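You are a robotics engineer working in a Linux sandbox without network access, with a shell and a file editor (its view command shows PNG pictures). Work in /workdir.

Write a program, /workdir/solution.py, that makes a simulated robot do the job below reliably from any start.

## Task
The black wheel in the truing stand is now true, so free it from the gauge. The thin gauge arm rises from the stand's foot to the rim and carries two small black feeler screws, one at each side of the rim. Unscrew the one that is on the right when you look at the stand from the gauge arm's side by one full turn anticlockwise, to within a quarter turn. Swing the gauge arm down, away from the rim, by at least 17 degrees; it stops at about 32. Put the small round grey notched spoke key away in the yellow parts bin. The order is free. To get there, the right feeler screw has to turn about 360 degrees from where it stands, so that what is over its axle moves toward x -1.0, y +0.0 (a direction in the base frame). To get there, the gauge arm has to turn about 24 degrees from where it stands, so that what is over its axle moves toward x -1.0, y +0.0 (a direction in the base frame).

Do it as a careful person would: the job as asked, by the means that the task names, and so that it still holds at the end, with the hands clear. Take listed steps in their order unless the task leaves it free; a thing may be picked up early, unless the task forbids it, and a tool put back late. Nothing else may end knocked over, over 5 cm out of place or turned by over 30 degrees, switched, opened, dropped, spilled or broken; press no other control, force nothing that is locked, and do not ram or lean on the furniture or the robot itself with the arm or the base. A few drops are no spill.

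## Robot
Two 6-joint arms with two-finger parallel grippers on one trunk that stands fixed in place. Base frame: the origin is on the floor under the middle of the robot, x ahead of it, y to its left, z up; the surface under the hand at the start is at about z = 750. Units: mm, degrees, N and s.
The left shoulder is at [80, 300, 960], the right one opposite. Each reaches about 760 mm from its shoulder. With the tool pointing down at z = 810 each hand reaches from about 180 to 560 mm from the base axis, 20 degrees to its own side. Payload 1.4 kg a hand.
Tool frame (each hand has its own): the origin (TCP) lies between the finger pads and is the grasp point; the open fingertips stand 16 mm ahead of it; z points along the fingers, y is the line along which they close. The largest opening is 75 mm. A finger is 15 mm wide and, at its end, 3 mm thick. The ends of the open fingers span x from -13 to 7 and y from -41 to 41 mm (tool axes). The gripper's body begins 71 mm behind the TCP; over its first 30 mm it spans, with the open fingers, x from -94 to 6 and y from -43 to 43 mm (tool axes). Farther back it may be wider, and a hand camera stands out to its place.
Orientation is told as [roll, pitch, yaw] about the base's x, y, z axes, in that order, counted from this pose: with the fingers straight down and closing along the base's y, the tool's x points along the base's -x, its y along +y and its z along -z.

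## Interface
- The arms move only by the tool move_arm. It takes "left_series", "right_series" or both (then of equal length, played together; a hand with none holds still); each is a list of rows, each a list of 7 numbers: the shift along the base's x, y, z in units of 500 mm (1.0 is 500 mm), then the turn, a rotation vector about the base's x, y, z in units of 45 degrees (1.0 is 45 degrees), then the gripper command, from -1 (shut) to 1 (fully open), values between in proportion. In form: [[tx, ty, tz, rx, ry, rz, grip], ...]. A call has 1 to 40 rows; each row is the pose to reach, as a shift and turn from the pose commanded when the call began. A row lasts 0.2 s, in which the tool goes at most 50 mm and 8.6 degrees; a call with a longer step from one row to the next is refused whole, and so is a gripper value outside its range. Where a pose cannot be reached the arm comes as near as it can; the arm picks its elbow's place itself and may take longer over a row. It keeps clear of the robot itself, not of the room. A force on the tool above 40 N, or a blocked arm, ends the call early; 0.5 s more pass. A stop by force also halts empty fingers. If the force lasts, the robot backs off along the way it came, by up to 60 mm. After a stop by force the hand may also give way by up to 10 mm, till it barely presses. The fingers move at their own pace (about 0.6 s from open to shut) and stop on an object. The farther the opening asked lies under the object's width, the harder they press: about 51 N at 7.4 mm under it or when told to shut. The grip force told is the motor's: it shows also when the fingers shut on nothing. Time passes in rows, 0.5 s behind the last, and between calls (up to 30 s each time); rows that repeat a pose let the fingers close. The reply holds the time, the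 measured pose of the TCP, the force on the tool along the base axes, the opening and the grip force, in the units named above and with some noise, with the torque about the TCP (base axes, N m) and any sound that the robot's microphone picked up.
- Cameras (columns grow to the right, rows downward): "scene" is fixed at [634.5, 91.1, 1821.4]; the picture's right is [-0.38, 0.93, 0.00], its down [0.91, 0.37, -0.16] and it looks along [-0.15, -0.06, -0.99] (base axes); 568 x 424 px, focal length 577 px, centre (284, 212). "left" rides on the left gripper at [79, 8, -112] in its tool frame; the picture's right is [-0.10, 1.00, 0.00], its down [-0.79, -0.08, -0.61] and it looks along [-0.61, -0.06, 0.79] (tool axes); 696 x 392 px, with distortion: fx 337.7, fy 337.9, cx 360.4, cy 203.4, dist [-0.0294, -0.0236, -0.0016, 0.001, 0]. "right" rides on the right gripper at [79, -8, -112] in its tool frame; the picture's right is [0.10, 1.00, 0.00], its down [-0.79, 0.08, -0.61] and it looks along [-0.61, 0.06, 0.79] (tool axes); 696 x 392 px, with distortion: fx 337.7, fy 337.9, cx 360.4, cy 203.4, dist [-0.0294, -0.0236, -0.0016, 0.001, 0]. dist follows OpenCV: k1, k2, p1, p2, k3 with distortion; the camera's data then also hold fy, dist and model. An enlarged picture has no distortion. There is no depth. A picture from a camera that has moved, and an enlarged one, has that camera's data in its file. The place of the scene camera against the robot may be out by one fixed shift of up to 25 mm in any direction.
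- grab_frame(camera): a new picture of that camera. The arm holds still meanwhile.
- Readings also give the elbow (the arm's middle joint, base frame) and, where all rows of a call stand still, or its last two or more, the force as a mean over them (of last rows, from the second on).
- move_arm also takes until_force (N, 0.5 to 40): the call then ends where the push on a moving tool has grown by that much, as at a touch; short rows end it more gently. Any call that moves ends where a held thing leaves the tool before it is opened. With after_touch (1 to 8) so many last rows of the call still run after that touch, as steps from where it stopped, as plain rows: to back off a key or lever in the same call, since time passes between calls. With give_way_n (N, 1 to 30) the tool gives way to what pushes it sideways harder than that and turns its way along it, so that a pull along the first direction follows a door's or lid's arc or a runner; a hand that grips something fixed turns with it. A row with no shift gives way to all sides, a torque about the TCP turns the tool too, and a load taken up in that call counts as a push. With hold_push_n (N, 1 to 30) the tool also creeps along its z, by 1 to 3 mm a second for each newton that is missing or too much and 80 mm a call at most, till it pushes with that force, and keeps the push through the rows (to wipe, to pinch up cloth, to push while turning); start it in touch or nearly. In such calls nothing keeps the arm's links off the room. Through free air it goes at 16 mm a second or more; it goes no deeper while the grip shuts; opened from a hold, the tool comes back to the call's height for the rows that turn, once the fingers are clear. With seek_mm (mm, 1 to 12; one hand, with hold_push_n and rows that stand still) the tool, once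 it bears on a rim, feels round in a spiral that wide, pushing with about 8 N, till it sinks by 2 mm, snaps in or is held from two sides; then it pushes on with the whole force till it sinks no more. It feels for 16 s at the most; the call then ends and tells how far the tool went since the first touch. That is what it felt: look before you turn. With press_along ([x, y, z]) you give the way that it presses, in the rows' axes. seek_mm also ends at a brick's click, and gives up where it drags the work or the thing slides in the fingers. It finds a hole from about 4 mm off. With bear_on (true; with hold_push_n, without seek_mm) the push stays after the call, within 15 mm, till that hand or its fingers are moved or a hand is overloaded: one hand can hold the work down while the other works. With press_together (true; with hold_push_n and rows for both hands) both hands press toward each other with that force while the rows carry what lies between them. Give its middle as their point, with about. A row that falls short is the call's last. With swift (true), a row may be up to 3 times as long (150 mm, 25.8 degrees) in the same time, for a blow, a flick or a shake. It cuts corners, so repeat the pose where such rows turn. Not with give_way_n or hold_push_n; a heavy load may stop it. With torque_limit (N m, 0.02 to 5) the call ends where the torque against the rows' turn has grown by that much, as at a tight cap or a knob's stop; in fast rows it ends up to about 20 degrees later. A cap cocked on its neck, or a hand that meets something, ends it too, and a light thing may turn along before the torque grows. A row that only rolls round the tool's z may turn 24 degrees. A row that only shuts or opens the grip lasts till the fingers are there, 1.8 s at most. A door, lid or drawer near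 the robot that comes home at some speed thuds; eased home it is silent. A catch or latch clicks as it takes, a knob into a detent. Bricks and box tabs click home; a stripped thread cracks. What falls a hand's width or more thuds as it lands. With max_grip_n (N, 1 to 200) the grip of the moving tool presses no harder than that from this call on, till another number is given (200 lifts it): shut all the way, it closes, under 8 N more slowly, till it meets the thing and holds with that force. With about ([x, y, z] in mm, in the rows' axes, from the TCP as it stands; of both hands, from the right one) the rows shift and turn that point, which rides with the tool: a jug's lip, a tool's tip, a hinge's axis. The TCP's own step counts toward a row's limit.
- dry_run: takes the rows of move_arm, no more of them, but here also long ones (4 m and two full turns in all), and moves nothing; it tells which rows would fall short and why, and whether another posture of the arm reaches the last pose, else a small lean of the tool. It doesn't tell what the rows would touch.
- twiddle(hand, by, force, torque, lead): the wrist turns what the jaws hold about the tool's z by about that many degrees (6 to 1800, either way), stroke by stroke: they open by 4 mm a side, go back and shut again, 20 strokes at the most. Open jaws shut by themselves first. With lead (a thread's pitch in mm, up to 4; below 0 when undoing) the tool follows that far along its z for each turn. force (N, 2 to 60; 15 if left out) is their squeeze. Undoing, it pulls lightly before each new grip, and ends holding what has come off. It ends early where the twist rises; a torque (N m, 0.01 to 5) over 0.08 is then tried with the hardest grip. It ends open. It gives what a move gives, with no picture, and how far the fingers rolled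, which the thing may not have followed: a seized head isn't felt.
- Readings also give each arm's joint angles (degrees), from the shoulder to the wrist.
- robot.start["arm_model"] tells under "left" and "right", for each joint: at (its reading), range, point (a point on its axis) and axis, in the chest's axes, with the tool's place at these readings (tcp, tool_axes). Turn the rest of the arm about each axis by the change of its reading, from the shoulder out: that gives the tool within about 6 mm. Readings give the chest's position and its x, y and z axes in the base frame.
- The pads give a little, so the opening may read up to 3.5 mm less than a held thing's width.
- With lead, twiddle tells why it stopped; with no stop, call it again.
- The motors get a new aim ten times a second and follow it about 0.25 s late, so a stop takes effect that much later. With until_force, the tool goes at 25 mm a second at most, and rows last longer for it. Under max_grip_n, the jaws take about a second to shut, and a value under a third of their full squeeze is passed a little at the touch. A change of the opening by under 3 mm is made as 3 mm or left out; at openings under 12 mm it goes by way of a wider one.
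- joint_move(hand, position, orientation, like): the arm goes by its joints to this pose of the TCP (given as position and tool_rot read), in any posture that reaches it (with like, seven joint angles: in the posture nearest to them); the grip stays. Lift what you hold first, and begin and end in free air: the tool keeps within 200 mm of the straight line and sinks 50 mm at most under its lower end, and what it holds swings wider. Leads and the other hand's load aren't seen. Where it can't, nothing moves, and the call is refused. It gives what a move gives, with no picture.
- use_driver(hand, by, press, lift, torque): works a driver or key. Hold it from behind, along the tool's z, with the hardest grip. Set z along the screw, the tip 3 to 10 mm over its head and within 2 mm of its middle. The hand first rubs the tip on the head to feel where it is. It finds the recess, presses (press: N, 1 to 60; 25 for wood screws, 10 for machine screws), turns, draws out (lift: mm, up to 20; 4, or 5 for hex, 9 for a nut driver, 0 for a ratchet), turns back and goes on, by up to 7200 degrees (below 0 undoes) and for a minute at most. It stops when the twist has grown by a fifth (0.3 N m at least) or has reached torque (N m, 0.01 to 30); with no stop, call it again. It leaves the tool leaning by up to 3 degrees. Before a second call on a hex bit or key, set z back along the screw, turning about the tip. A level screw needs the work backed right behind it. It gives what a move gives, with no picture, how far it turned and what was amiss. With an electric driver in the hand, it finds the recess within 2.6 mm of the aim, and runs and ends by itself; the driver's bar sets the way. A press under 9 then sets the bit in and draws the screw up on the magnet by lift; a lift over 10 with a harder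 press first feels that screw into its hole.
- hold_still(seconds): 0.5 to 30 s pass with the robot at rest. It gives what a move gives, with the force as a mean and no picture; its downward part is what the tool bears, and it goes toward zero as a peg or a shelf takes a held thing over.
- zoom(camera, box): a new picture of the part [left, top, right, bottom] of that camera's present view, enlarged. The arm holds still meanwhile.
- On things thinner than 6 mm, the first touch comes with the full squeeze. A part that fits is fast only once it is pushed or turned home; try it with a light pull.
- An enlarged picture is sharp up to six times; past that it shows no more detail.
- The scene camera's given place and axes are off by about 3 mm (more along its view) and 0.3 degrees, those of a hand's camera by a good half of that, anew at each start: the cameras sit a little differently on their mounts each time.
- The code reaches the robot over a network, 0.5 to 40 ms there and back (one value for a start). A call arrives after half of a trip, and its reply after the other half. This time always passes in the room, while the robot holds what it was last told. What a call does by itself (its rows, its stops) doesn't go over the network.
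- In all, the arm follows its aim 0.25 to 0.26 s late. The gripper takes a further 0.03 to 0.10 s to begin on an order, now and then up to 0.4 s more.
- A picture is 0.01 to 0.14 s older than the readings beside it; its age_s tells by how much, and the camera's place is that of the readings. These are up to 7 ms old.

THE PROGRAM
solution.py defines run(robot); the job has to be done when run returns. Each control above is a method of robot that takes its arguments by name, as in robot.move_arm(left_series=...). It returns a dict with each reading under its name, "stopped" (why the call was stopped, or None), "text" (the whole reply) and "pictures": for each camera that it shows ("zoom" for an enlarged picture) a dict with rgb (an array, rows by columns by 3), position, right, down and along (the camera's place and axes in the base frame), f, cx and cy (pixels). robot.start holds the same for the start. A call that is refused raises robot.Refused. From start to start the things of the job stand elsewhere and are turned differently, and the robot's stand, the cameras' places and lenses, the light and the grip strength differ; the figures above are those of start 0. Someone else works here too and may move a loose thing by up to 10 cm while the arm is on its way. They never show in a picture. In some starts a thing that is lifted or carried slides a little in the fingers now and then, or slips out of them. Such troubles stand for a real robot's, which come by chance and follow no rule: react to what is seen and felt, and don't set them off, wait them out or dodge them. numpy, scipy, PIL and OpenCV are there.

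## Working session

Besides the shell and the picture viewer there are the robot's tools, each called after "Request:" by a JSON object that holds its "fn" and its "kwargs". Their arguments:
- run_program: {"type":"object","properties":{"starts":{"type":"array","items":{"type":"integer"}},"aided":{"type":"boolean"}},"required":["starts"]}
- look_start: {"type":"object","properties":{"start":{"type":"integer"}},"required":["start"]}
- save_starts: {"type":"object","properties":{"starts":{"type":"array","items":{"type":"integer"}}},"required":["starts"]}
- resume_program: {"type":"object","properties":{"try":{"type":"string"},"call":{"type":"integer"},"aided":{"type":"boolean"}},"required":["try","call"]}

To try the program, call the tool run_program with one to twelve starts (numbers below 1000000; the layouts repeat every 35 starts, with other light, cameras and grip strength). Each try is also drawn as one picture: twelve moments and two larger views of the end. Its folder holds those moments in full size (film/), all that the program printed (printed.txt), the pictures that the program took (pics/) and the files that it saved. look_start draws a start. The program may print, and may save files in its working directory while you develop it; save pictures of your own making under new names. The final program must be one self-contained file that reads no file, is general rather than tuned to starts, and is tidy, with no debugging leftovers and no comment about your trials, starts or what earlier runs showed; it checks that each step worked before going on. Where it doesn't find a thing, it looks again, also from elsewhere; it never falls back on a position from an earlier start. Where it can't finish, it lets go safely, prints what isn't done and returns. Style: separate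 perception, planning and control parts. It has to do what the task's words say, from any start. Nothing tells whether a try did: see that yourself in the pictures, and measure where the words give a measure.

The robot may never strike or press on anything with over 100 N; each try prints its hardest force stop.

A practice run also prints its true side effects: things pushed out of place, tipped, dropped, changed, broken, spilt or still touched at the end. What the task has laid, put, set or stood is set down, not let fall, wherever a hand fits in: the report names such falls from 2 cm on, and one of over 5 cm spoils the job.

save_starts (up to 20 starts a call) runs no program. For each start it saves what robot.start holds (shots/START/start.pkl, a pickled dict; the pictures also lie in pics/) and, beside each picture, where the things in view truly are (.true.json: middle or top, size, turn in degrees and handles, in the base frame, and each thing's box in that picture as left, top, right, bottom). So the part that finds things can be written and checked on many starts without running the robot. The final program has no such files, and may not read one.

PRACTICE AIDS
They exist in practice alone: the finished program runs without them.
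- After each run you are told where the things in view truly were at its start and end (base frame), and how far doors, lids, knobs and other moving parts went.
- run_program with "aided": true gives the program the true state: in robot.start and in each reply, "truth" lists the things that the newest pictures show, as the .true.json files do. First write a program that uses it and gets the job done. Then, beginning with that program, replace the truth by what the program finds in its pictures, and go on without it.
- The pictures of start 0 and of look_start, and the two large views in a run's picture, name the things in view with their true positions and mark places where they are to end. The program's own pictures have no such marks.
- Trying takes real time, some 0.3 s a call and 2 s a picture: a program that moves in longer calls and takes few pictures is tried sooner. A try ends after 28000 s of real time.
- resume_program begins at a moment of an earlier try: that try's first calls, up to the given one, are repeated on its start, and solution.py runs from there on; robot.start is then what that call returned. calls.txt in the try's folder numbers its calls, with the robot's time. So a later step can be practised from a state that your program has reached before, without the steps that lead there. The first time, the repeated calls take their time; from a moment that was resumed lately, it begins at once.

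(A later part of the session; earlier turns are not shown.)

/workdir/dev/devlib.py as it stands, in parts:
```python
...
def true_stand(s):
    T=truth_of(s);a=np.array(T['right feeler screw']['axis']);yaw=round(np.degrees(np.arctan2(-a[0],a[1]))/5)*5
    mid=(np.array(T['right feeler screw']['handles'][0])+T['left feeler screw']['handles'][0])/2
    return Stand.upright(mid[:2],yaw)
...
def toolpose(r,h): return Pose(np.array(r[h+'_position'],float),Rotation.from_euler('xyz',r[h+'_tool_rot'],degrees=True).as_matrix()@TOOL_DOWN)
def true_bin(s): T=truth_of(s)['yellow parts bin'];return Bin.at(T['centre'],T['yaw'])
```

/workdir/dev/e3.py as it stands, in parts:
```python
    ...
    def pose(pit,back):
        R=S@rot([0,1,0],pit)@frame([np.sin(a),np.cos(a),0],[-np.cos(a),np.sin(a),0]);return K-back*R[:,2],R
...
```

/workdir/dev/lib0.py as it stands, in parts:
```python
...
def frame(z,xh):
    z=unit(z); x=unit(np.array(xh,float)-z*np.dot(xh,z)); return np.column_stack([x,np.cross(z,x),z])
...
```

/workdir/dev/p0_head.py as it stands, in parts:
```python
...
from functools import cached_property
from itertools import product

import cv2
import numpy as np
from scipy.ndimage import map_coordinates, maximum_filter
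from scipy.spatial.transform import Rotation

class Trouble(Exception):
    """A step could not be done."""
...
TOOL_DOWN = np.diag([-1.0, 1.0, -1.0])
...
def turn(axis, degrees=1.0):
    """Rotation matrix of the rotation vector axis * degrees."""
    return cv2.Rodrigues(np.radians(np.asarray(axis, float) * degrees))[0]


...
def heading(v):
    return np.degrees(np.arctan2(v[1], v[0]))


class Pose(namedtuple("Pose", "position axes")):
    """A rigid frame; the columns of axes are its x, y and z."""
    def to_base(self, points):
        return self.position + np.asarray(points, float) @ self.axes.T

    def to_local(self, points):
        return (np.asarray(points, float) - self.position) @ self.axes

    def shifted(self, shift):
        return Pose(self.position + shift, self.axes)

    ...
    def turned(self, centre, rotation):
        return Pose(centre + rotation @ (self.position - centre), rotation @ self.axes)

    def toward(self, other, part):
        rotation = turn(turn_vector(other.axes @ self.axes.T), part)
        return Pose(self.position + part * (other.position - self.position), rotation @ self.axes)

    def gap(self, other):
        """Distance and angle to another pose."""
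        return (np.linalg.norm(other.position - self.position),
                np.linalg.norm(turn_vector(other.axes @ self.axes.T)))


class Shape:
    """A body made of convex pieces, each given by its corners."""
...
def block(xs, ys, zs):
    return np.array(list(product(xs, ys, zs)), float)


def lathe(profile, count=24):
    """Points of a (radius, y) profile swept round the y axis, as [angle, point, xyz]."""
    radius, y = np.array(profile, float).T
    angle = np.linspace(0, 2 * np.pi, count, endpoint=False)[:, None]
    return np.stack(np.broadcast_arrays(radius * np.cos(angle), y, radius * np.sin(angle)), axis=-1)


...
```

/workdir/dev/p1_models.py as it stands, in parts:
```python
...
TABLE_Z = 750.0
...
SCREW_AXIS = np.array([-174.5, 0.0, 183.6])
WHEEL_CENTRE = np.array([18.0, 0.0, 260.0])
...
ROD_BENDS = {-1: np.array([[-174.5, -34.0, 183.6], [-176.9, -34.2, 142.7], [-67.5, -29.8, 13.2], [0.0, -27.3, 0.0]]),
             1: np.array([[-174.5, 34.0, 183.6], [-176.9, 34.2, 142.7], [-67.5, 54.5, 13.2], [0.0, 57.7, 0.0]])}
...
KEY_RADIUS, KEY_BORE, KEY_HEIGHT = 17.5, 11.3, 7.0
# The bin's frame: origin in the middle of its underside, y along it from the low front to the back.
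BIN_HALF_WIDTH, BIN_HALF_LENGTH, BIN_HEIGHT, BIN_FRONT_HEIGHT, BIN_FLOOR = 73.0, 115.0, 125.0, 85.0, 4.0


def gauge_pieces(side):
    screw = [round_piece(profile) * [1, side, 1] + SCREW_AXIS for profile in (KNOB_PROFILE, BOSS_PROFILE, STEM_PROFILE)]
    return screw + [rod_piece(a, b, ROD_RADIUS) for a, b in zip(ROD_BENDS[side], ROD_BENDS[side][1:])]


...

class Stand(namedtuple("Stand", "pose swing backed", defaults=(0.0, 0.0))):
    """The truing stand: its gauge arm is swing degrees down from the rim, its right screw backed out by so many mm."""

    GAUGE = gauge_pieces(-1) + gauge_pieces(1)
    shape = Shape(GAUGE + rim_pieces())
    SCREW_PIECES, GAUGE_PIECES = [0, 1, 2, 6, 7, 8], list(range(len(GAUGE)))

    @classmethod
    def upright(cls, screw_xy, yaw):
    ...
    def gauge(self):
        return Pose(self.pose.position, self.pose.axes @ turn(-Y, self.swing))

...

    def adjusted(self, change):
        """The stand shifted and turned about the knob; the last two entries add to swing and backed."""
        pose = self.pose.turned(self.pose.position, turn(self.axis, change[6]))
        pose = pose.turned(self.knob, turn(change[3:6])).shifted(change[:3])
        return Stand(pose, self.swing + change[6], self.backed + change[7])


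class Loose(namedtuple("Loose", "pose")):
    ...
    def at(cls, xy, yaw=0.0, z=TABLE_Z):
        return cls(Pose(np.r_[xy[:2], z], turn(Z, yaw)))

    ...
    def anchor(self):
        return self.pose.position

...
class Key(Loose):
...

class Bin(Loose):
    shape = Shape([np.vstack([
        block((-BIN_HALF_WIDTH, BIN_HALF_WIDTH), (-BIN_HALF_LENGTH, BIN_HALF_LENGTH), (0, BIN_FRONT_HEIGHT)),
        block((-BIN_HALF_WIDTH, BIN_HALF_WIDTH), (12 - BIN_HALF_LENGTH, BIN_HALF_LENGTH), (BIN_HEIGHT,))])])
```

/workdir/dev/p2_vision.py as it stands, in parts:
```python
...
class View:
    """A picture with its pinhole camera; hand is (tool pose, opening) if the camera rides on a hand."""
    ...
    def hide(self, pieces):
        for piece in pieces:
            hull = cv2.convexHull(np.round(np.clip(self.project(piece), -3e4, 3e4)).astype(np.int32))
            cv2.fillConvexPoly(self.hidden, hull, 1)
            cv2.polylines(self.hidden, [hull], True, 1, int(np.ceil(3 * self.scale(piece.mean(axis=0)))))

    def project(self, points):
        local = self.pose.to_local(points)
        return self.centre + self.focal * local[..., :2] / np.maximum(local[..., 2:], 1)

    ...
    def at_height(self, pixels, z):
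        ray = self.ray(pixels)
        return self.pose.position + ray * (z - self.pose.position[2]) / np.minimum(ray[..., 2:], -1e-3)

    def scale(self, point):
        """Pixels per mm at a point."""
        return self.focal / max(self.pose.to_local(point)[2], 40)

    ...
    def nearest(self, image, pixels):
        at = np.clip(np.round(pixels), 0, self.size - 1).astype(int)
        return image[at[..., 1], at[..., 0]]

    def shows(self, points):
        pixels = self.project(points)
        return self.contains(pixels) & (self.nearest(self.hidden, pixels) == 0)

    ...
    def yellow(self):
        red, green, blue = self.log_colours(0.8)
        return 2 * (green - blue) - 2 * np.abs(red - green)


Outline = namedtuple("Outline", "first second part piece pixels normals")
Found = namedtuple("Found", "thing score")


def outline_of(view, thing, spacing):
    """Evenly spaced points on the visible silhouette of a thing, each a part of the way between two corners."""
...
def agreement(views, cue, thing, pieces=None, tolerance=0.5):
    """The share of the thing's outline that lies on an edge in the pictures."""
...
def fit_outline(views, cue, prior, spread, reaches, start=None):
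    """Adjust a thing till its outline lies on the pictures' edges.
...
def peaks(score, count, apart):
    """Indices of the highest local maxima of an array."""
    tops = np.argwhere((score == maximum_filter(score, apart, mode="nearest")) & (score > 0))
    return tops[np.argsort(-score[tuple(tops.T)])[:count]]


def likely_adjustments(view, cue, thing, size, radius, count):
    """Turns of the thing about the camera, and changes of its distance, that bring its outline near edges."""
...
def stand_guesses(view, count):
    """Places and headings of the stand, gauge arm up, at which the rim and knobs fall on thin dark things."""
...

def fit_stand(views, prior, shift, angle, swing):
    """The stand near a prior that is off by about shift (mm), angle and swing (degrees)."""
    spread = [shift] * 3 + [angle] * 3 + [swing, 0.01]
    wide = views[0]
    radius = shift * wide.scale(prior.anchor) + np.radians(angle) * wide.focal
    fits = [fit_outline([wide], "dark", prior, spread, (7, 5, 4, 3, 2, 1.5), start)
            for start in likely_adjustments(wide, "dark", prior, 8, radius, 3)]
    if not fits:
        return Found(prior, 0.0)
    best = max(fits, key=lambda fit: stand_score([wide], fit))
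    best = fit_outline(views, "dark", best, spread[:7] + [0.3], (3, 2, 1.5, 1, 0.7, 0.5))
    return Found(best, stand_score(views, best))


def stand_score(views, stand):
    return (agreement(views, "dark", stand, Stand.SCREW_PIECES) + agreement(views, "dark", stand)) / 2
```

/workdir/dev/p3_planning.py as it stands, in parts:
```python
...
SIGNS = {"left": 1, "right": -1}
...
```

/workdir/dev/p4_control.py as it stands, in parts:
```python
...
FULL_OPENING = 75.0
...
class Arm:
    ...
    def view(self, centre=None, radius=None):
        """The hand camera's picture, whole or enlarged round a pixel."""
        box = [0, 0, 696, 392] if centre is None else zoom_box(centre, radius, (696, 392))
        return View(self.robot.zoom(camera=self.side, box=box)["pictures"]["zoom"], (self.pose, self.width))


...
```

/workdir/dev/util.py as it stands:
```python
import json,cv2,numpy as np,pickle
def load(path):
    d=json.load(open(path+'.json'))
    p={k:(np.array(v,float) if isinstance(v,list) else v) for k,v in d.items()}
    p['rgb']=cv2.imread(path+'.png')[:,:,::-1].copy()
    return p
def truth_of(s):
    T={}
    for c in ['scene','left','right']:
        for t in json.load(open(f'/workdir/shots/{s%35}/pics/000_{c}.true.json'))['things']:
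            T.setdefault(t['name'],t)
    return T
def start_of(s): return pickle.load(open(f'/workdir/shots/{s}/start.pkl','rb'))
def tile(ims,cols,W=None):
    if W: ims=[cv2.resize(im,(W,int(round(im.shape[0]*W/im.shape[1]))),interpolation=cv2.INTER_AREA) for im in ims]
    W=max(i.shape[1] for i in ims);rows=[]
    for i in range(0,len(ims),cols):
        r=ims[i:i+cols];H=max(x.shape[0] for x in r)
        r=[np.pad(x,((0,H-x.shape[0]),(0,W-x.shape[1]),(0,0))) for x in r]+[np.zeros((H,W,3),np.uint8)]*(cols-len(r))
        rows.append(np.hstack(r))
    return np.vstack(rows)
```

View /workdir/dev/t.png

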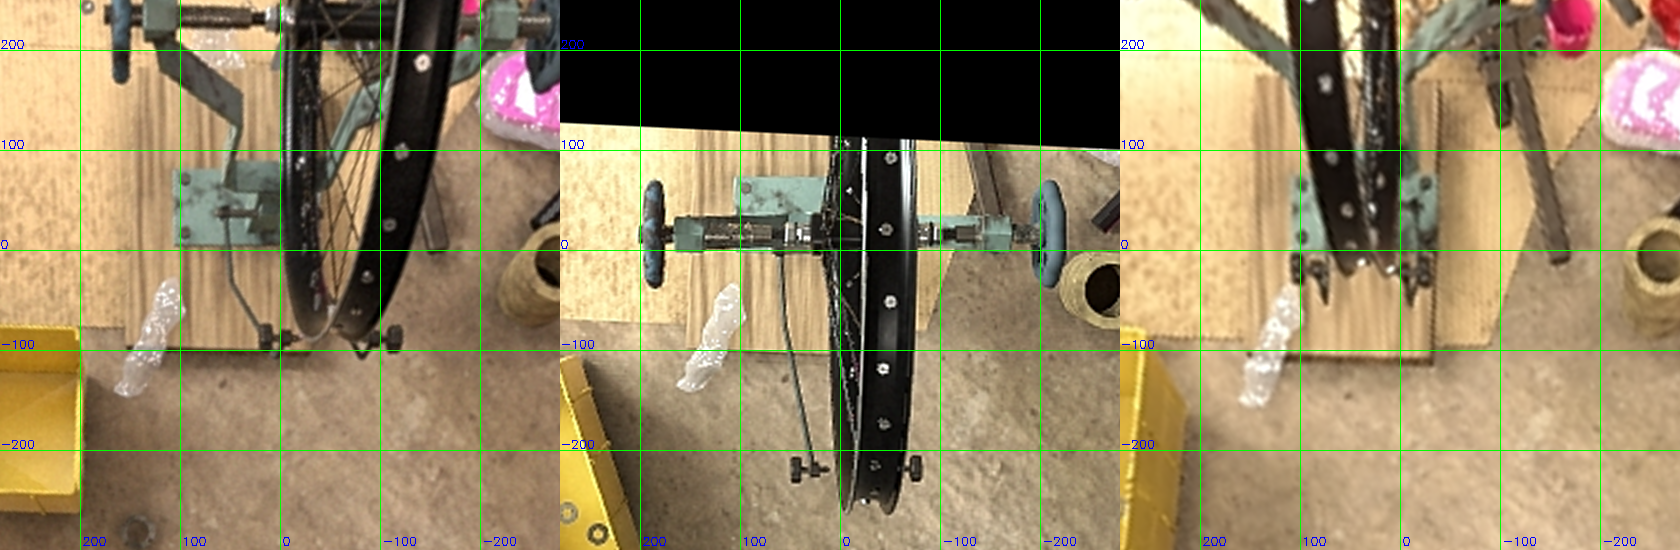

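```bash
cd /workdir/dev; python - <<'E'
s=open('p0_head.py').read()
s=s.replace("from scipy.spatial.transform import Rotation","from scipy.spatial import cKDTree\nfrom scipy.spatial.transform import Rotation")
s=s.replace('''def lathe(profile''','''def lattice(xs, ys, zs, spacing):
    """Points that fill a box."""
    return block(*(np.linspace(min(ends), max(ends), int(np.ceil(np.ptp(ends) / spacing)) + 1)
                   for ends in (xs, ys, zs)))


def lathe(profile''')
open('p0_head.py','w').write(s)

s=open('p1_models.py').read()
a=s.index('BIN_HALF_WIDTH, BIN_HALF_LENGTH');b=s.index('def gauge_pieces')
s=s[:a]+'''BIN_SIDE, BIN_FRONT, BIN_BACK = 74.0, -115.0, 116.0
BIN_FLOOR, BIN_FRONT_HEIGHT, BIN_HEIGHT = 4.0, 80.0, 125.0

FINGERTIP = 16.0
CAMERA_ON_TOOL = np.array([79.0, 0.0, -112.0])


'''+s[b:]
s=s.replace('''class Stand(namedtuple''','''def hand_points(width):
    """Points that fill the hand with its wrist and camera, in the tool frame."""
    fingers = [lattice((-5.5 - 0.85 * depth, 6), side * (width / 2 + np.array([0, 3 + 0.3 * depth])),
                       [FINGERTIP - depth], 10) for depth in range(0, 81, 10) for side in (-1, 1)]
    half = max(45, width / 2 + 29)
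    wrist = [lathe([(radius, z)], 16)[:, 0, [0, 2, 1]] - 44 * X
             for radius, zs in ((32, range(-150, -100, 12)), (45, range(-270, -150, 20))) for z in zs]
    return np.vstack(fingers + wrist + [lattice((-94, 6), (-half, half), (-100, -64), 13),
                                        lattice((-10, 70), (-12, 12), (-130, -112), 13),
                                        lattice((68, 105), (-22, 22), (-135, -100), 13)])


class Stand(namedtuple''')
s=s.replace('''    def adjusted(self, change):
        """The stand''','''    def bulk(self):
        """Points that fill the stand with its wheel and board."""
        rods = [np.linspace(a, b, 15) for bends in ROD_BENDS.values() for a, b in zip(bends, bends[1:])]
        screws = lattice((-11, 11), (-54, 54), (-11, 11), 11) + SCREW_AXIS
        wheel = lathe(list(product(range(30, 211, 20), (-16, 16))), 100).reshape(-1, 3) + WHEEL_CENTRE
        uprights = lattice((-15, 50), (-180, 180), (60, 310), 20)
        board = lattice((-105, 180), (-35, 160), (-85, -62), 12)
        return np.vstack([self.gauge.to_base(np.vstack(rods + [screws])),
                          self.pose.to_base(np.vstack([wheel, uprights, board]))])

    def adjusted(self, change):
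        """The stand''')
a=s.index('class Bin(Loose)')
s=s[:a]+'''class Fingertips(Loose):
    """The ends of the fully open fingers; the frame is the tool's."""

    TIP = np.vstack([block((-5.5, 5.5), (37.9, 40.5), [16]), block([-26.6], (37.5, 40.5), [-10]),
                     block([6.1], (37.5, 44.6), [-10])])
    ROOTS = block((5, 7), (-70, 70), (-60, -4))
    shape = Shape([TIP, TIP * [1, -1, 1]])


class Bin(Loose):
    WALLS = [((-BIN_SIDE, 4 - BIN_SIDE), (BIN_FRONT, BIN_BACK), (0, BIN_HEIGHT)),
             ((BIN_SIDE - 4, BIN_SIDE), (BIN_FRONT, BIN_BACK), (0, BIN_HEIGHT)),
             ((-BIN_SIDE, BIN_SIDE), (BIN_FRONT, BIN_FRONT + 6), (0, BIN_FRONT_HEIGHT + 3)),
             ((-BIN_SIDE, BIN_SIDE), (BIN_BACK - 20, BIN_BACK), (0, BIN_HEIGHT))]
    shape = Shape([np.vstack([block((-73, 73), (-114, 107.5), [0]),
                              block((-BIN_SIDE, BIN_SIDE), (BIN_FRONT, BIN_BACK), [BIN_FRONT_HEIGHT])])]
                  + [block(xs, ys, (BIN_FRONT_HEIGHT, BIN_HEIGHT)) for xs, ys, _ in WALLS[:2] + WALLS[3:]])

    def bulk(self):
        return self.pose.to_base(np.vstack([lattice(*wall, 6) for wall in self.WALLS]))

    def reversed(self):
        return Bin(Pose(self.anchor, self.pose.axes @ turn(Z, 180)))

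    def encloses(self, points):
        x, y, _ = self.pose.to_local(points).T
        return (np.abs(x) < BIN_SIDE - 8) & (y > BIN_FRONT + 10) & (y < BIN_BACK - 20)


'''
open('p1_models.py','w').write(s)

s=open('p2_vision.py').read()
a=s.index('def fit_stand');
s=s[:a]+'''def stand_score(views, stand):
    return (agreement(views, "dark", stand, Stand.SCREW_PIECES) + agreement(views, "dark", stand)) / 2


def fit_stand(camera, wide, prior, shift, angles, swing):
    """The stand near a prior that is off by about shift (mm), angles and swing (degrees)."""
    spread = np.r_[[shift] * 3, np.broadcast_to(angles, 3), swing, 0.01]
    radius = 1.5 * shift * wide.scale(prior.anchor) + np.radians(spread[3]) * wide.focal
    fits = [fit_outline([wide], "dark", prior, spread, (7, 5, 4, 3, 2, 1.5), start)
            for start in likely_adjustments(wide, "dark", prior, len(spread), radius, 3)]
    best = max(fits + [prior], key=lambda fit: stand_score([wide], fit))
    if not wide.shows(best.knob):
        return Found(prior, 0.0)
    views = [wide, camera.enlarged(wide, best.knob + 8 * best.axis, 30)]
    spread[-1] = 0.5
    best = fit_outline(views, "dark", best, spread, (3, 2, 1.5, 1, 0.7, 0.5))
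    return Found(best, stand_score(views, best))


def find_stand(camera, shift, tilt):
    """The stand, gauge arm up, anywhere in a camera's view; the camera may be off by shift and tilt."""
    whole = camera.view()
    best = Found(None, GOOD_FIT)
    for guess in stand_guesses(whole, 6):
        wide = camera.enlarged(whole, guess.pose.to_base(SCREW_AXIS + [70, 0, -40]), 190)
        best = max(best, fit_stand(camera, wide, guess, shift, (tilt, tilt, 5), 0.05), key=score_of)
        if best.score > SURE_FIT:
            break
    return best.thing


def yellow_mask(view):
    return (view.yellow > np.percentile(view.yellow, 15) + 0.85) & (view.hidden == 0)


def bin_guesses(view):
    """Bins laid over the large yellow patches of a picture."""
    contours, _ = cv2.findContours(yellow_mask(view).astype(np.uint8), cv2.RETR_EXTERNAL, cv2.CHAIN_APPROX_SIMPLE)
    guesses = []
    for contour in sorted(contours, key=cv2.contourArea)[-3:]:
        patch = view.at_height(contour[:, 0], TABLE_Z + BIN_FRONT_HEIGHT)[:, :2].astype(np.float32)
        centre, size, yaw = cv2.minAreaRect(patch)
        if min(size) > 60 and max(size) < 450:
            guesses += [Bin.at(centre, yaw + quarter) for quarter in (0, 90)]
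    return guesses


def fit_bin(views, guesses, tilt):
    """The best fitting bin near any of the guesses, with its low front at either end."""
    spread = (30, 30, 12, tilt, tilt, 8)
    fits = [fit_outline(views, "yellow", either, spread, (45, 40, 30, 20, 14, 10, 7, 5, 3, 2))
            for guess in guesses for either in (guess, guess.reversed())]
    found = [Found(fit, agreement(views, "yellow", fit, tolerance=1.5)) for fit in fits]
    return max(found + [Found(None, GOOD_FIT)], key=score_of).thing


def find_bin(camera, tilt):
    whole = camera.view()
    rough = fit_bin([whole], bin_guesses(whole), tilt)
    return rough and fit_bin([camera.enlarged(whole, rough.anchor + 60 * Z, 170)], [rough], tilt)


def bin_contents(view, parts_bin):
    """Points of the bin's floor, in its frame, at which something other than the floor is seen."""
    local = lattice((-64, 64), (-100, 92), [BIN_FLOOR], 4)
    floor = parts_bin.pose.to_base(local)
    pixels = view.project(floor)
    seen = view.shows(floor) & parts_bin.encloses(view.at_height(pixels, parts_bin.anchor[2] + BIN_HEIGHT))
    return local[seen & ~view.nearest(yellow_mask(view), pixels)]


def key_guesses(view, centre, radius, count):
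    """Places within a radius of a point at which a grey ring of the key's size lies flat."""
    step = 1.5 if radius < 200 else 2.0
    line = np.arange(-radius - 30, radius + 30, step)
    plane = np.stack(np.meshgrid(line, line, [0.0], indexing="ij"), axis=-1)[:, :, 0] + centre + KEY_HEIGHT * Z
    pixels = view.project(plane).astype(np.float32)
    image = cv2.remap(view.grey, pixels[..., 0], pixels[..., 1], cv2.INTER_LINEAR, borderMode=cv2.BORDER_REPLICATE)
    xs, ys = np.meshgrid(*[np.arange(-18, 19) * step] * 2, indexing="ij")
    sector = (np.degrees(np.arctan2(ys, xs)) % 360) // 45

    def mean(inner, outer, index):
        kernel = (np.hypot(xs, ys) >= inner) & (np.hypot(xs, ys) <= outer) & (sector == index)
        return cv2.filter2D(image, -1, (kernel / kernel.sum()).astype(np.float32))

    contrast = np.sort([mean(12, 17, index) - np.maximum(mean(2, 9, index), mean(21, 26, index))
                        for index in range(8)], axis=0)
    score = (contrast[1:5].mean(axis=0) - 0.03) * view.shows(plane)
    return [Key.at(plane[i, j], z=centre[2]) for i, j in peaks(score, count, 15)]


def fit_key(view, guess, rise, tilt):
    """The key near a guess whose height is off by about rise (mm)."""
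    key = fit_outline([view], "grey", guess, (rise + 4, rise + 4, rise, tilt, tilt, 0.01), (4, 3, 2, 1.5, 1, 1))
    return Found(key, agreement([view], "grey", key, tolerance=0.8))


def find_key(camera, centre, radius, rise, tilt):
    """The key within a radius of a point that is about as high as what it lies on."""
    whole = camera.view()
    for guess in key_guesses(whole, centre, radius, 4):
        found = fit_key(camera.enlarged(whole, guess.anchor, 32), guess, rise, tilt)
        if found.score > GOOD_FIT:
            return found.thing
    return None


def find_fingertips(view, tool):
    """Where the open fingers appear in the tool's frame, which is how far its camera is off."""
    view.hidden[:] = 0
    view.hide([tool.to_base(Fingertips.ROOTS)])
    tips = fit_outline([view], "dark", Fingertips(tool), (2, 2, 2, 0.01, 0.01, 0.01), (6, 5, 4, 3, 2, 1, 1))
    return tool.to_local(tips.anchor) if agreement([view], "dark", tips) > GOOD_FIT else np.zeros(3)


'''
s=s.replace('''Found = namedtuple("Found", "thing score")
''','''Found = namedtuple("Found", "thing score")
score_of = attrgetter("score")
GOOD_FIT, SURE_FIT = 0.55, 0.72
''')
open('p2_vision.py','w').write(s)
s=open('p0_head.py').read()
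s=s.replace("from itertools import product\n","from itertools import product\nfrom operator import attrgetter\n")
open('p0_head.py','w').write(s)
E
cat > t_find.py <<'E'
exec(open('/workdir/dev/devlib.py').read())
for s in range(35):
    r=start_of(s);v=View(r['pictures']['scene'])
    for h in SIGNS: v.hide([toolpose(r,h).to_base(block((-100,100),(-70,70),(-260,-40)))])
    tb=true_bin(s);t0=time.time();b=fit_bin([v],bin_guesses(v),.3);t1=time.time()
    K=np.array(truth_of(s)['round spoke key']['centre']);G=key_guesses(v,np.array([550,100,750.]),600,4)
    m=yellow_mask(v)
    print(s,b and (b.anchor-tb.anchor,round((heading(b.pose.axes[:,0])-heading(tb.pose.axes[:,0])+90)%360-90)),'yellow %.2f %.2f'%(np.percentile(v.yellow,15),np.median(v.yellow[m])),'key',v.shows(K),[int(np.linalg.norm((g.anchor-K)[:2])) for g in G],'%.1f %.1f'%(t1-t0,time.time()-t1))
E
python t_find.py
```

```text
0 (array([0.3, 8.7, 2.4]), 0) yellow 0.01 1.42 key True [7, 229, 324, 232] 0.0 0.4
1 (array([10.4, -4.7, 10.5]), 1) yellow 0.01 1.49 key True [546, 677, 11, 488] 0.0 0.3
2 (array([-11.6,  -3.3,   0.7]), 1) yellow 0.03 1.44 key True [848, 628, 887, 481] 0.0 0.3
3 (array([  4.8,  16.4, -12. ]), 0) yellow 0.01 1.46 key True [11, 230, 266, 224] 0.0 0.3
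4 (array([-10.7,  -8. ,   3.7]), 0) yellow -0.02 1.34 key True [12, 593, 501, 536] 0.0 0.3
5 (array([-12.4,  -4.3,  -3.9]), 180) yellow -0.01 1.13 key True [17, 288, 382, 369] 0.0 0.3
6 (array([-15.1, -14.9,  12.3]), 0) yellow -0.08 1.32 key True [16, 483, 644, 265] 0.0 0.3
7 None yellow -0.13 1.31 key True [901, 12, 821, 630] 0.0 0.3
8 (array([ 6.4, 12.1, -3.6]), 0) yellow 0.01 1.34 key True [10, 282, 403, 245] 0.0 0.3
9 (array([-10.6, -11.8,   4.1]), 0) yellow -0.01 1.23 key True [827, 10, 665, 799] 0.0 0.3
10 (array([14.6, -0.3, -3. ]), 0) yellow 0.01 1.53 key True [662, 788, 403, 14] 0.0 0.3
11 (array([11.4,  5.7, -4.5]), 181) yellow 0.01 1.23 key True [10, 187, 127, 15] 0.0 0.3
12 (array([ -0.8, -12.8,   3.3]), 0) yellow 0.01 1.33 key True [15, 212, 430, 226] 0.0 0.3
13 (array([-13.1, -16.3,   2. ]), 180) yellow -0.01 1.36 key True [12, 362, 399, 813] 0.0 0.3
14 (array([ 14.9, -10.4,  -3. ]), 1) yellow 0.02 1.74 key True [17, 477, 622, 404] 0.0 0.3
15 (array([13.8, -8.9,  0.6]), 0) yellow -0.03 1.13 key True [13, 195, 746, 452] 0.0 0.3
16 (array([-2. , -8.6, -3.1]), 180) yellow -0.06 1.14 key True [11, 214, 345, 325] 0.0 0.3
17 (array([ 1.2, -6.4, -5.8]), -1) yellow -0.02 1.31 key True [11, 641, 395, 773] 0.0 0.3
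18 (array([ -6.5, -19.6,   5.1]), 1) yellow 0.03 1.47 key True [595, 709, 18, 655] 0.0 0.3
19 (array([-8.5, 13.4, -6. ]), 180) yellow -0.04 1.75 key True [12, 332, 480, 251] 0.0 0.3
20 (array([12.3,  3.3, -8.7]), 179) yellow -0.04 1.40 key True [13, 406, 422, 331] 0.0 0.3
21 (array([-18.3,   4.3,  -2. ]), 0) yellow -0.09 1.45 key True [724, 758, 11, 707] 0.0 0.3
22 (array([18.1,  7.6,  4.9]), 0) yellow 0.05 1.57 key True [22, 484, 722, 420] 0.0 0.3
23 (array([ 6.8, -7.9,  3.4]), 0) yellow 0.06 1.41 key True [10, 268, 312, 232] 0.0 0.3
24 (array([  4.3, -13.2,   9.6]), 179) yellow -0.06 1.33 key True [574, 14, 654, 535] 0.0 0.3
25 (array([1.7, 8.2, 4.7]), 1) yellow -0.03 1.37 key True [11, 750, 775, 244] 0.0 0.3
26 (array([6.7, 2.5, 5.5]), 0) yellow 0.04 1.69 key False [761, 863, 851, 681] 0.0 0.3
27 (array([  3.3, -12.4,   0.6]), 0) yellow -0.08 1.34 key False [402, 587, 632, 852] 0.0 0.3
28 (array([ 4.7, -2.6,  9.6]), 0) yellow 0.01 1.33 key True [6, 495, 415, 237] 0.0 0.3
29 (array([ 7. , -0.4, -3.1]), 0) yellow -0.05 1.24 key True [9, 833, 745, 386] 0.0 0.3
30 (array([-13. ,   3.1,   6.1]), 0) yellow -0.03 1.53 key True [10, 386, 809, 823] 0.0 0.3
31 (array([-9.2, -5.5, -4.5]), 180) yellow -0.03 1.47 key True [5, 310, 401, 175] 0.0 0.3
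32 (array([ 7.6, -7.6,  4.1]), 180) yellow -0.02 1.48 key True [708, 587, 763, 525] 0.0 0.3
33 (array([-3.1, -7.1,  2.2]), -1) yellow -0.01 1.29 key True [6, 208, 188, 629] 0.0 0.3
34 (array([ 10.2, -12.9,  -0.2]), 0) yellow -0.00 1.25 key True [756, 12, 787, 742] 0.0 0.3
```

```bash
cd /workdir/dev; cat > p3_planning.py <<'E'
# ======================================================================================
# Planning
# ======================================================================================

class Kinematics:
    """The six joints of one arm; skew turns the tool axes that the joints give into the true ones."""

    UPPER_ARM, FOREARM, WRIST_LINK = np.array([[264.0, 0, 0], [245.0, 0, 60.0], [74.0, 0, 0]])
    WRIST_TO_TCP = np.array([44.0, 0, 166.3])
    SHOULDER_RADIUS = 20.0
    LOW = np.array([-148.0, -88, 20, -88, 2, -118])
    HIGH = np.array([173.0, 118, 175, 88, 178, 118])

    def __init__(self, sign):
        self.sign = sign
        self.base = np.array([60.0, 300.0 * sign, 960.0])
        self.skew = np.eye(3)

    def joints(self, pose):
        """The joint angles of a tool pose; the arm is stretched toward one that is too far."""
        axes = pose.axes @ self.skew.T
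        wrist = pose.position - axes @ self.WRIST_TO_TCP - self.base
        swivel = heading(wrist)
        plane = turn(Z, swivel)
        tool_x, tool_y, tool_z = axes.T @ plane
        dip = np.degrees(np.arctan2(-tool_z[2], tool_z[0]))
        link = turn(Y, dip)
        roll = np.degrees(np.arctan2(tool_y @ link[:, 2], -tool_x @ link[:, 2]))
        out, _, up = wrist @ plane - link @ self.WRIST_LINK - self.SHOULDER_RADIUS * X
        upper, fore = np.linalg.norm(self.UPPER_ARM), np.linalg.norm(self.FOREARM)
        bend = np.arccos(np.clip((out ** 2 + up ** 2 - upper ** 2 - fore ** 2) / (2 * upper * fore), -1, 1))
        rise = np.degrees(np.arctan2(up, out) + np.arctan2(fore * np.sin(bend), upper + fore * np.cos(bend)))
        elbow = np.degrees(bend + np.arctan2(self.FOREARM[2], self.FOREARM[0]))
        return np.array([-self.sign * swivel, 90 - rise, elbow, (dip + rise - elbow + 180) % 360 - 180,
                         90 + self.sign * np.degrees(np.arcsin(np.clip(tool_z[1], -1, 1))), -self.sign * roll])

    def pose(self, joints):
        axes = turn(Z, -self.sign * joints[0])
        position = self.base + self.SHOULDER_RADIUS * axes[:, 0]
        for angle, link in zip(joints[1:4] - [90, 0, 0], (self.UPPER_ARM, self.FOREARM, self.WRIST_LINK)):
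            axes = axes @ turn(Y, angle)
            position = position + axes @ link
        axes = axes @ turn(Z, self.sign * (joints[4] - 90)) @ turn(X, -self.sign * joints[5]) @ turn(Y, 90)
        return Pose(position + axes @ self.WRIST_TO_TCP, axes @ self.skew)

    def margin(self, poses):
        """By how many degrees the joints stay within their ranges at all these poses."""
        joints = np.array([self.joints(pose) for pose in poses])
        return min((joints - self.LOW).min(), (self.HIGH - joints).min())

    def path(self, start, goal):
        """Poses on the way along which all joints turn evenly."""
        first, last = self.joints(start), self.joints(goal)
        count = int(np.abs(last - first).max() / 6) + 1
        while True:
            path = [self.pose(joints) for joints in np.linspace(first, last, count + 1)]
            if (np.array([a.gap(b) for a, b in zip(path, path[1:])]) < (36, 7)).all():
                return path[1:]
            count += 1

    def folded(self, swivel):
        """The hand drawn in and raised, with the arm turned to a heading."""
        return Pose(self.base + turn(Z, swivel) @ [250, 0, 80], turn(Z, swivel) @ TOOL_DOWN)

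    def parked(self):
        return self.folded(90 * self.sign)


class Surroundings:
    """The things that a hand has to keep clear of."""

    FAR = 40.0

    def __init__(self, things):
        self.tree = cKDTree(np.vstack([np.zeros((1, 3))] + [thing.bulk() for thing in things if thing]))

    def clearance(self, poses, points):
        """The least distance of points of the tool from the things, and of all but the fingers from the table."""
        placed = np.array([pose.to_base(points) for pose in poses])
        distances = self.tree.query(placed.reshape(-1, 3), distance_upper_bound=self.FAR)[0]
        return min(self.FAR, distances.min(), placed[:, points[:, 2] < -30, 2].min() - TABLE_Z)


def straight_path(start, goal, step=30.0, step_angle=6.0):
    distance, angle = start.gap(goal)
    count = int(max(distance / step, angle / step_angle)) + 1
    return [start.toward(goal, part) for part in np.arange(1, count + 1) / count]


def arc_path(start, centre, axis, degrees, step):
    count = int(abs(degrees) / step) + 1
    return [start.turned(centre, turn(axis, angle)) for angle in np.linspace(0, degrees, count + 1)]


def plan_route(kinematics, surroundings, start, goal, width):
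    """The first way between two poses that keeps well clear, else the clearest one."""
    def above(pose):
        return pose.shifted(max(0.0, TABLE_Z + 220 - pose.position[2]) * Z)

    def drawn_in(pose):
        return kinematics.folded(-kinematics.sign * kinematics.joints(pose)[0])

    points = hand_points(width)
    wanted = surroundings.clearance([start, goal], points) - 3
    routes = []
    for stops in ([], [above(goal)], [above(start), above(goal)], [drawn_in(goal), above(goal)],
                  [above(start), drawn_in(start), drawn_in(goal), above(goal)], [drawn_in(start), drawn_in(goal)]):
        stops = [start] + [stop for stop in stops if kinematics.margin([stop]) > 0] + [goal]
        path = [pose for a, b in zip(stops, stops[1:]) for pose in kinematics.path(a, b)]
        routes.append((surroundings.clearance(path, points), path))
        if routes[-1][0] >= wanted:
            break
    clearance, path = max(routes, key=lambda route: route[0])
    if clearance < 6:
        raise Trouble("no clear way for the arm")
    return path


def downward_axes(yaw, tilt, lean=0.0):
    """Tool axes with the fingers down; tilt swings them away from the camera's side, lean sideways."""
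    return turn(Z, yaw) @ turn(Y, -tilt) @ turn(X, lean) @ TOOL_DOWN


def plan_look(kinematics, surroundings, target, distance):
    """A pose from which the hand's camera sees a point just ahead of the fingers."""
    in_tool = CAMERA_ON_TOOL + distance * turn(Y, -24) @ Z
    outward = heading(target - kinematics.base)
    for tilt, aside in product((0, 15, 30, 45), (0, -30, 30, -60, 60)):
        axes = downward_axes(outward + aside, tilt)
        pose = Pose(target - axes @ in_tool, axes)
        if kinematics.margin([pose]) > 5 and surroundings.clearance([pose], hand_points(FULL_OPENING)) > 35:
            return pose
    return None


Reach = namedtuple("Reach", "pose way")


def best_reach(kinematics, surroundings, points, options):
    """Of (cost, pose) options, the one that the hand gets to with most room for its cost, and the way out from it."""
    ample = 22.0
    best, best_merit = None, -np.inf
    for cost, pose in sorted(options, key=lambda option: option[0]):
        if ample - cost <= best_merit:
            break
        if kinematics.margin([pose]) < 4 or surroundings.clearance([pose], points) < max(LEAST_ROOM, best_merit + cost):
            continue
        for way in (-pose.axes[:, 2], Z):
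            poses = [pose.shifted(distance * way) for distance in np.linspace(0, APPROACH, 7)]
            room = min(ample, surroundings.clearance(poses, points))
            if room >= LEAST_ROOM and room - cost > best_merit and kinematics.margin(poses[::3]) > 2:
                best, best_merit = Reach(pose, way), room - cost
    return best


LEAST_ROOM = 7.0
APPROACH = 150.0
KEY_OPENING, RELEASE_OPENING = 56.0, 45.0


def key_grip(underside, axes):
    """The tool with the lowest part of its fingertips beside the middle of the key's underside."""
    corner = np.array([5.5 * np.clip(-axes[2, 0] * 3, -1, 1), 0, FINGERTIP])
    lowest = min((axes @ [x, y, FINGERTIP])[2] for x, y in product((-5.5, 5.5), (-KEY_RADIUS, KEY_RADIUS)))
    return Pose(underside - np.r_[(axes @ corner)[:2], lowest], axes)


def plan_pick(kinematics, surroundings, key):
    sight = np.linspace(CAMERA_ON_TOOL, [0, 0, 0], 15)
    outward = heading(key.anchor - kinematics.base)
    options = [(abs(tilt) / 3 + abs(aside) / 40, key_grip(key.anchor, downward_axes(outward + aside, tilt)))
               for tilt, aside in product(range(-20, 46, 5), range(-110, 111, 10))]
    return best_reach(kinematics, surroundings, np.vstack([hand_points(KEY_OPENING), sight]), options)


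def plan_place(kinematics, surroundings, parts_bin, contents):
    """Where and how to lay the key on a free part of the bin's floor."""
    outward = heading(parts_bin.anchor - kinematics.base)
    attitudes = [(abs(tilt) / 8 + abs(lean) / 5, downward_axes(outward + aside, tilt, lean))
                 for tilt, lean, aside in product(range(-10, 51, 10), range(-20, 21, 10), range(-110, 111, 10))]
    options = []
    for spot in block(range(-30, 31, 15), range(-75, 61, 15), [BIN_FLOOR]):
        free = np.linalg.norm(contents - spot, axis=1).min(initial=100)
        if free > KEY_RADIUS + 12:
            crowding = max(0, KEY_RADIUS + 30 - free) / 3
            options += [(cost + crowding, key_grip(parts_bin.pose.to_base(spot), axes)) for cost, axes in attitudes]
    return best_reach(kinematics, surroundings, hand_points(RELEASE_OPENING), options)


KNOB_ON_PADS = np.array([-1.0, 0.0, 7.0])
KnobPlan = namedtuple("KnobPlan", "slant pitch merit")


def knob_grip(stand, plan):
    """The tool on the right knob, slanted from the screw's axis and pitched about it."""
    axes = stand.pose.axes @ turn(Y, plan.pitch) @ turn(Z, -plan.slant) @ np.column_stack([-X, Z, Y])
    return Pose(stand.knob - axes @ KNOB_ON_PADS, axes)


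def swing_path(stand, grip, degrees):
    return arc_path(grip, stand.pose.position, -stand.axis, degrees, 2.0)


def unscrew_path(stand, grip, degrees):
    return arc_path(grip, stand.knob, -stand.axis, degrees, 5.0)


def plan_knob_move(kinematics, stand, path_for, degrees):
    """The grip that leaves the joints most room in a move with the knob, or None."""
    plans = []
    for slant, pitch in product((45, 60, 75, 90), np.arange(0, 100, 3.0)):
        path = path_for(stand, knob_grip(stand, KnobPlan(slant, pitch, 0)), degrees)
        margin = kinematics.margin(path[::4] + path[-1:])
        if margin > 2:
            plans.append(KnobPlan(slant, pitch, min(margin, 20) - slant / 10 - abs(pitch - 45) / 30))
    return max(plans, key=attrgetter("merit"), default=None)


E
sed -i 's/^FINGERTIP = 16.0/FULL_OPENING, FINGERTIP = 75.0, 16.0/' p1_models.py
cat > t_plan.py <<'E'
exec(open('/workdir/dev/devlib.py').read())
kin=Kinematics(1)
q=kin.joints(Pose(np.array([450,200,900.]),downward_axes(30,20,10)));print(kin.pose(q).gap(Pose(np.array([450,200,900.]),downward_axes(30,20,10))))
def att(p):
    e=Rotation.from_matrix(p.axes@TOOL_DOWN).as_euler('xyz',degrees=True);return np.round([e[2],-e[1],e[0]])
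for s in map(int,sys.argv[1:] or range(35)):
    st,b=true_stand(s),true_bin(s);T=truth_of(s);key=Key.at(T['round spoke key']['centre']);S=Surroundings([st,b])
    W=[t['centre'] for c in ['scene','left'] for t in json.load(open(f'/workdir/shots/{s}/pics/000_{c}.true.json'))['things'] if t['name']=='axle washer']
    W=b.pose.to_local(W);C=np.vstack([W+turn(Z,a)@[11,0,0] for a in range(0,360,45)])
    t0=time.time();p=plan_pick(kin,S,key);t1=time.time();q=plan_place(kin,S,b,C);t2=time.time();l=plan_look(kin,S,b.anchor+60*Z,400)
    def room(r,w): return round(S.clearance([r.pose.shifted(d*r.way) for d in np.linspace(0,150,7)],hand_points(w)))
    print(s,'pick',p and (att(p.pose),room(p,56),'Z' if p.way is Z else 'z'),'bin',b.anchor[:2],T['yellow parts bin']['yaw'],'place',q and (b.pose.to_local(q.pose.to_base([0,0,16]))[:2],att(q.pose),room(q,45),'Z' if q.way is Z else 'z'),'look',l and att(l)[1],'%.1f %.1f'%(t1-t0,t2-t1))
E
python t_plan.py | sed 's/array//g;s/np.float64//g'
```

```text
((3.410605131648481e-13), (1.5063899791438438e-14))
0 pick (([-20.,  10.,   0.]), 29, 'z') bin [595. 295.] -94.0 place (([ -0.2, -57.2]), ([-1., 10., -0.]), 14, 'z') look 15.0 0.2 14.4
1 pick (([ 3., 20.,  0.]), 12, 'z') bin [630. 280.] -90.0 place (([  0.1, -57.2]), ([-2., 10., -0.]), 16, 'z') look 30.0 0.2 8.8
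2 pick (([26., -0.,  0.]), 31, 'z') bin [243. 595.] -51.0 place (([ -0., -75.]), ([38., -0.,  0.]), 17, 'z') look 15.0 0.0 8.9
3 pick (([39., 45.,  0.]), 12, 'z') bin [607. 276.] 17.0 place (([ 30. , -77.8]), ([107., -10., -20.]), 11, 'Z') look 15.0 0.2 14.1
4 pick (([-78.,  15.,   0.]), 15, 'z') bin [651. 309.] -2.0 place None look 30.0 0.2 8.5
5 pick (([-24.,  -0.,   0.]), 40, 'z') bin [540. 360.] -88.0 place (([  0., -60.]), ([-3., -0.,  0.]), 11, 'z') look 15.0 0.0 23.0
6 pick None bin [599. 269.] 6.0 place (([ 15., -75.]), ([ 97.,  -0., -10.]), 11, 'z') look 15.0 0.2 9.8
7 pick (([-23.,  -0.,   0.]), 38, 'z') bin [556. 321.] -83.0 place (([ -0., -75.]), ([ 2., -0.,  0.]), 11, 'z') look 15.0 0.0 16.9
8 pick (([-27.,   5.,   0.]), 40, 'z') bin [611. 266.] -96.0 place (([ -0.1, -57.2]), ([-4., 10., -0.]), 15, 'z') look 15.0 0.2 7.8
9 pick (([-31.,  10.,   0.]), 24, 'z') bin [597. 303.] 104.0 place None look 15.0 0.2 11.3
10 pick (([-38.,  -0.,   0.]), 28, 'z') bin [573. 267.] -171.0 place (([-14.8, -54.8]), ([-84.,  20.,  10.]), 14, 'Z') look 15.0 0.0 22.5
11 pick (([-121.,  -20.,    0.]), 23, 'z') bin [587. 349.] -97.0 place (([ -0.1, -57.2]), ([-5., 10.,  0.]), 15, 'z') look 15.0 0.4 8.7
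12 pick (([-49.,   5.,  -0.]), 17, 'z') bin [589. 290.] -88.0 place (([  0.2, -57.2]), ([-1., 10.,  0.]), 14, 'z') look 15.0 0.4 15.4
13 pick (([-121.,  -20.,    0.]), 17, 'z') bin [614. 356.] 109.0 place None look 15.0 0.5 6.7
14 pick (([-31.,  10.,   0.]), 40, 'z') bin [608. 243.] -112.0 place (([  0.2, -57.2]), ([-26.,  10.,   0.]), 13, 'z') look 15.0 0.3 13.9
15 pick (([-94.,  10.,   0.]), 25, 'z') bin [646. 257.] 172.0 place None look 30.0 0.2 9.2
16 pick (([-19.,  10.,   0.]), 31, 'z') bin [568. 363.] -102.0 place (([  0. , -57.2]), ([-13.,  10.,   0.]), 17, 'z') look 15.0 0.6 6.4
17 pick (([-20.,  10.,  -0.]), 40, 'z') bin [639. 320.] 65.0 place None look 30.0 0.2 6.8
18 pick (([25., -0.,  0.]), 23, 'z') bin [580. 230.] -90.0 place (([ -0.1, -57.2]), ([ 2., 10.,  0.]), 15, 'z') look 15.0 0.1 14.3
19 pick (([-24.,  15.,   0.]), 30, 'z') bin [580. 280.] -90.0 place (([  0.1, -57.2]), ([-2., 10.,  0.]), 16, 'z') look 15.0 0.2 14.1
20 pick (([-127.,  -20.,    0.]), 24, 'z') bin [570. 293.] -82.0 place (([ -0., -75.]), ([ 9., -0.,  0.]), 17, 'z') look 15.0 0.4 6.4
21 pick (([-24.,  10.,   0.]), 34, 'z') bin [509. 289.] 65.0 place (([  0.3, -65.2]), ([-21.,  20.,   0.]), 9, 'Z') look 15.0 0.3 25.6
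22 pick (([-74.,  -0.,   0.]), 24, 'z') bin [600. 346.] 108.0 place None look 15.0 0.0 10.9
23 pick (([-22.,  20.,   0.]), 40, 'z') bin [641. 297.] -8.0 place (([ 29.4, -40.3]), ([ 90.,  30., -20.]), 7, 'z') look 30.0 0.0 9.3
24 pick (([-27.,  20.,  -0.]), 40, 'z') bin [592. 248.] -125.0 place (([  0. , -57.2]), ([-36.,  10.,   0.]), 18, 'z') look 15.0 0.1 9.9
25 pick (([-22.,   5.,  -0.]), 40, 'z') bin [603. 286.] -109.0 place (([  0.1, -57.2]), ([-21.,  10.,   0.]), 15, 'z') look 15.0 0.2 12.5
26 pick (([-122.,  -20.,    0.]), 23, 'z') bin [617. 288.] 170.0 place (([-30.1, -47.8]), ([-101.,  -10.,   20.]), 10, 'Z') look 15.0 0.5 14.4
27 pick (([-21.,   5.,   0.]), 32, 'z') bin [577. 377.] 64.0 place None look 15.0 0.2 15.3
28 pick (([-31.,   5.,   0.]), 30, 'z') bin [601. 314.] 24.0 place (([ 14.9, -77.8]), ([111., -10., -10.]), 13, 'z') look 15.0 0.1 16.9
29 pick (([-68.,  -0.,   0.]), 26, 'z') bin [499. 285.] 25.0 place (([ -0., -75.]), ([108.,  -0.,   0.]), 8, 'z') look 15.0 0.0 46.8
30 pick (([-112.,  -15.,    0.]), 21, 'z') bin [557. 333.] 179.0 place (([-15., -60.]), ([-86.,  -0.,  10.]), 11, 'z') look 15.0 0.4 23.8
31 pick (([-131.,  -20.,    0.]), 15, 'z') bin [548. 273.] 97.0 place (([ -0. , -79.8]), ([ 7., 30., -0.]), 9, 'Z') look 15.0 0.8 16.4
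32 pick (([-34.,  15.,  -0.]), 23, 'z') bin [580. 280.] -90.0 place (([  0.1, -57.2]), ([-2., 10.,  0.]), 16, 'z') look 15.0 0.1 15.6
33 pick (([-137.,   -5.,    0.]), 27, 'z') bin [507. 292.] -67.0 place (([  0., -60.]), ([19., -0.,  0.]), 12, 'z') look 15.0 0.9 26.0
34 pick (([ 3., -0.,  0.]), 30, 'z') bin [530. 279.] -79.0 place (([ -0., -60.]), ([ 7., -0.,  0.]), 13, 'z') look 15.0 0.1 14.5
```

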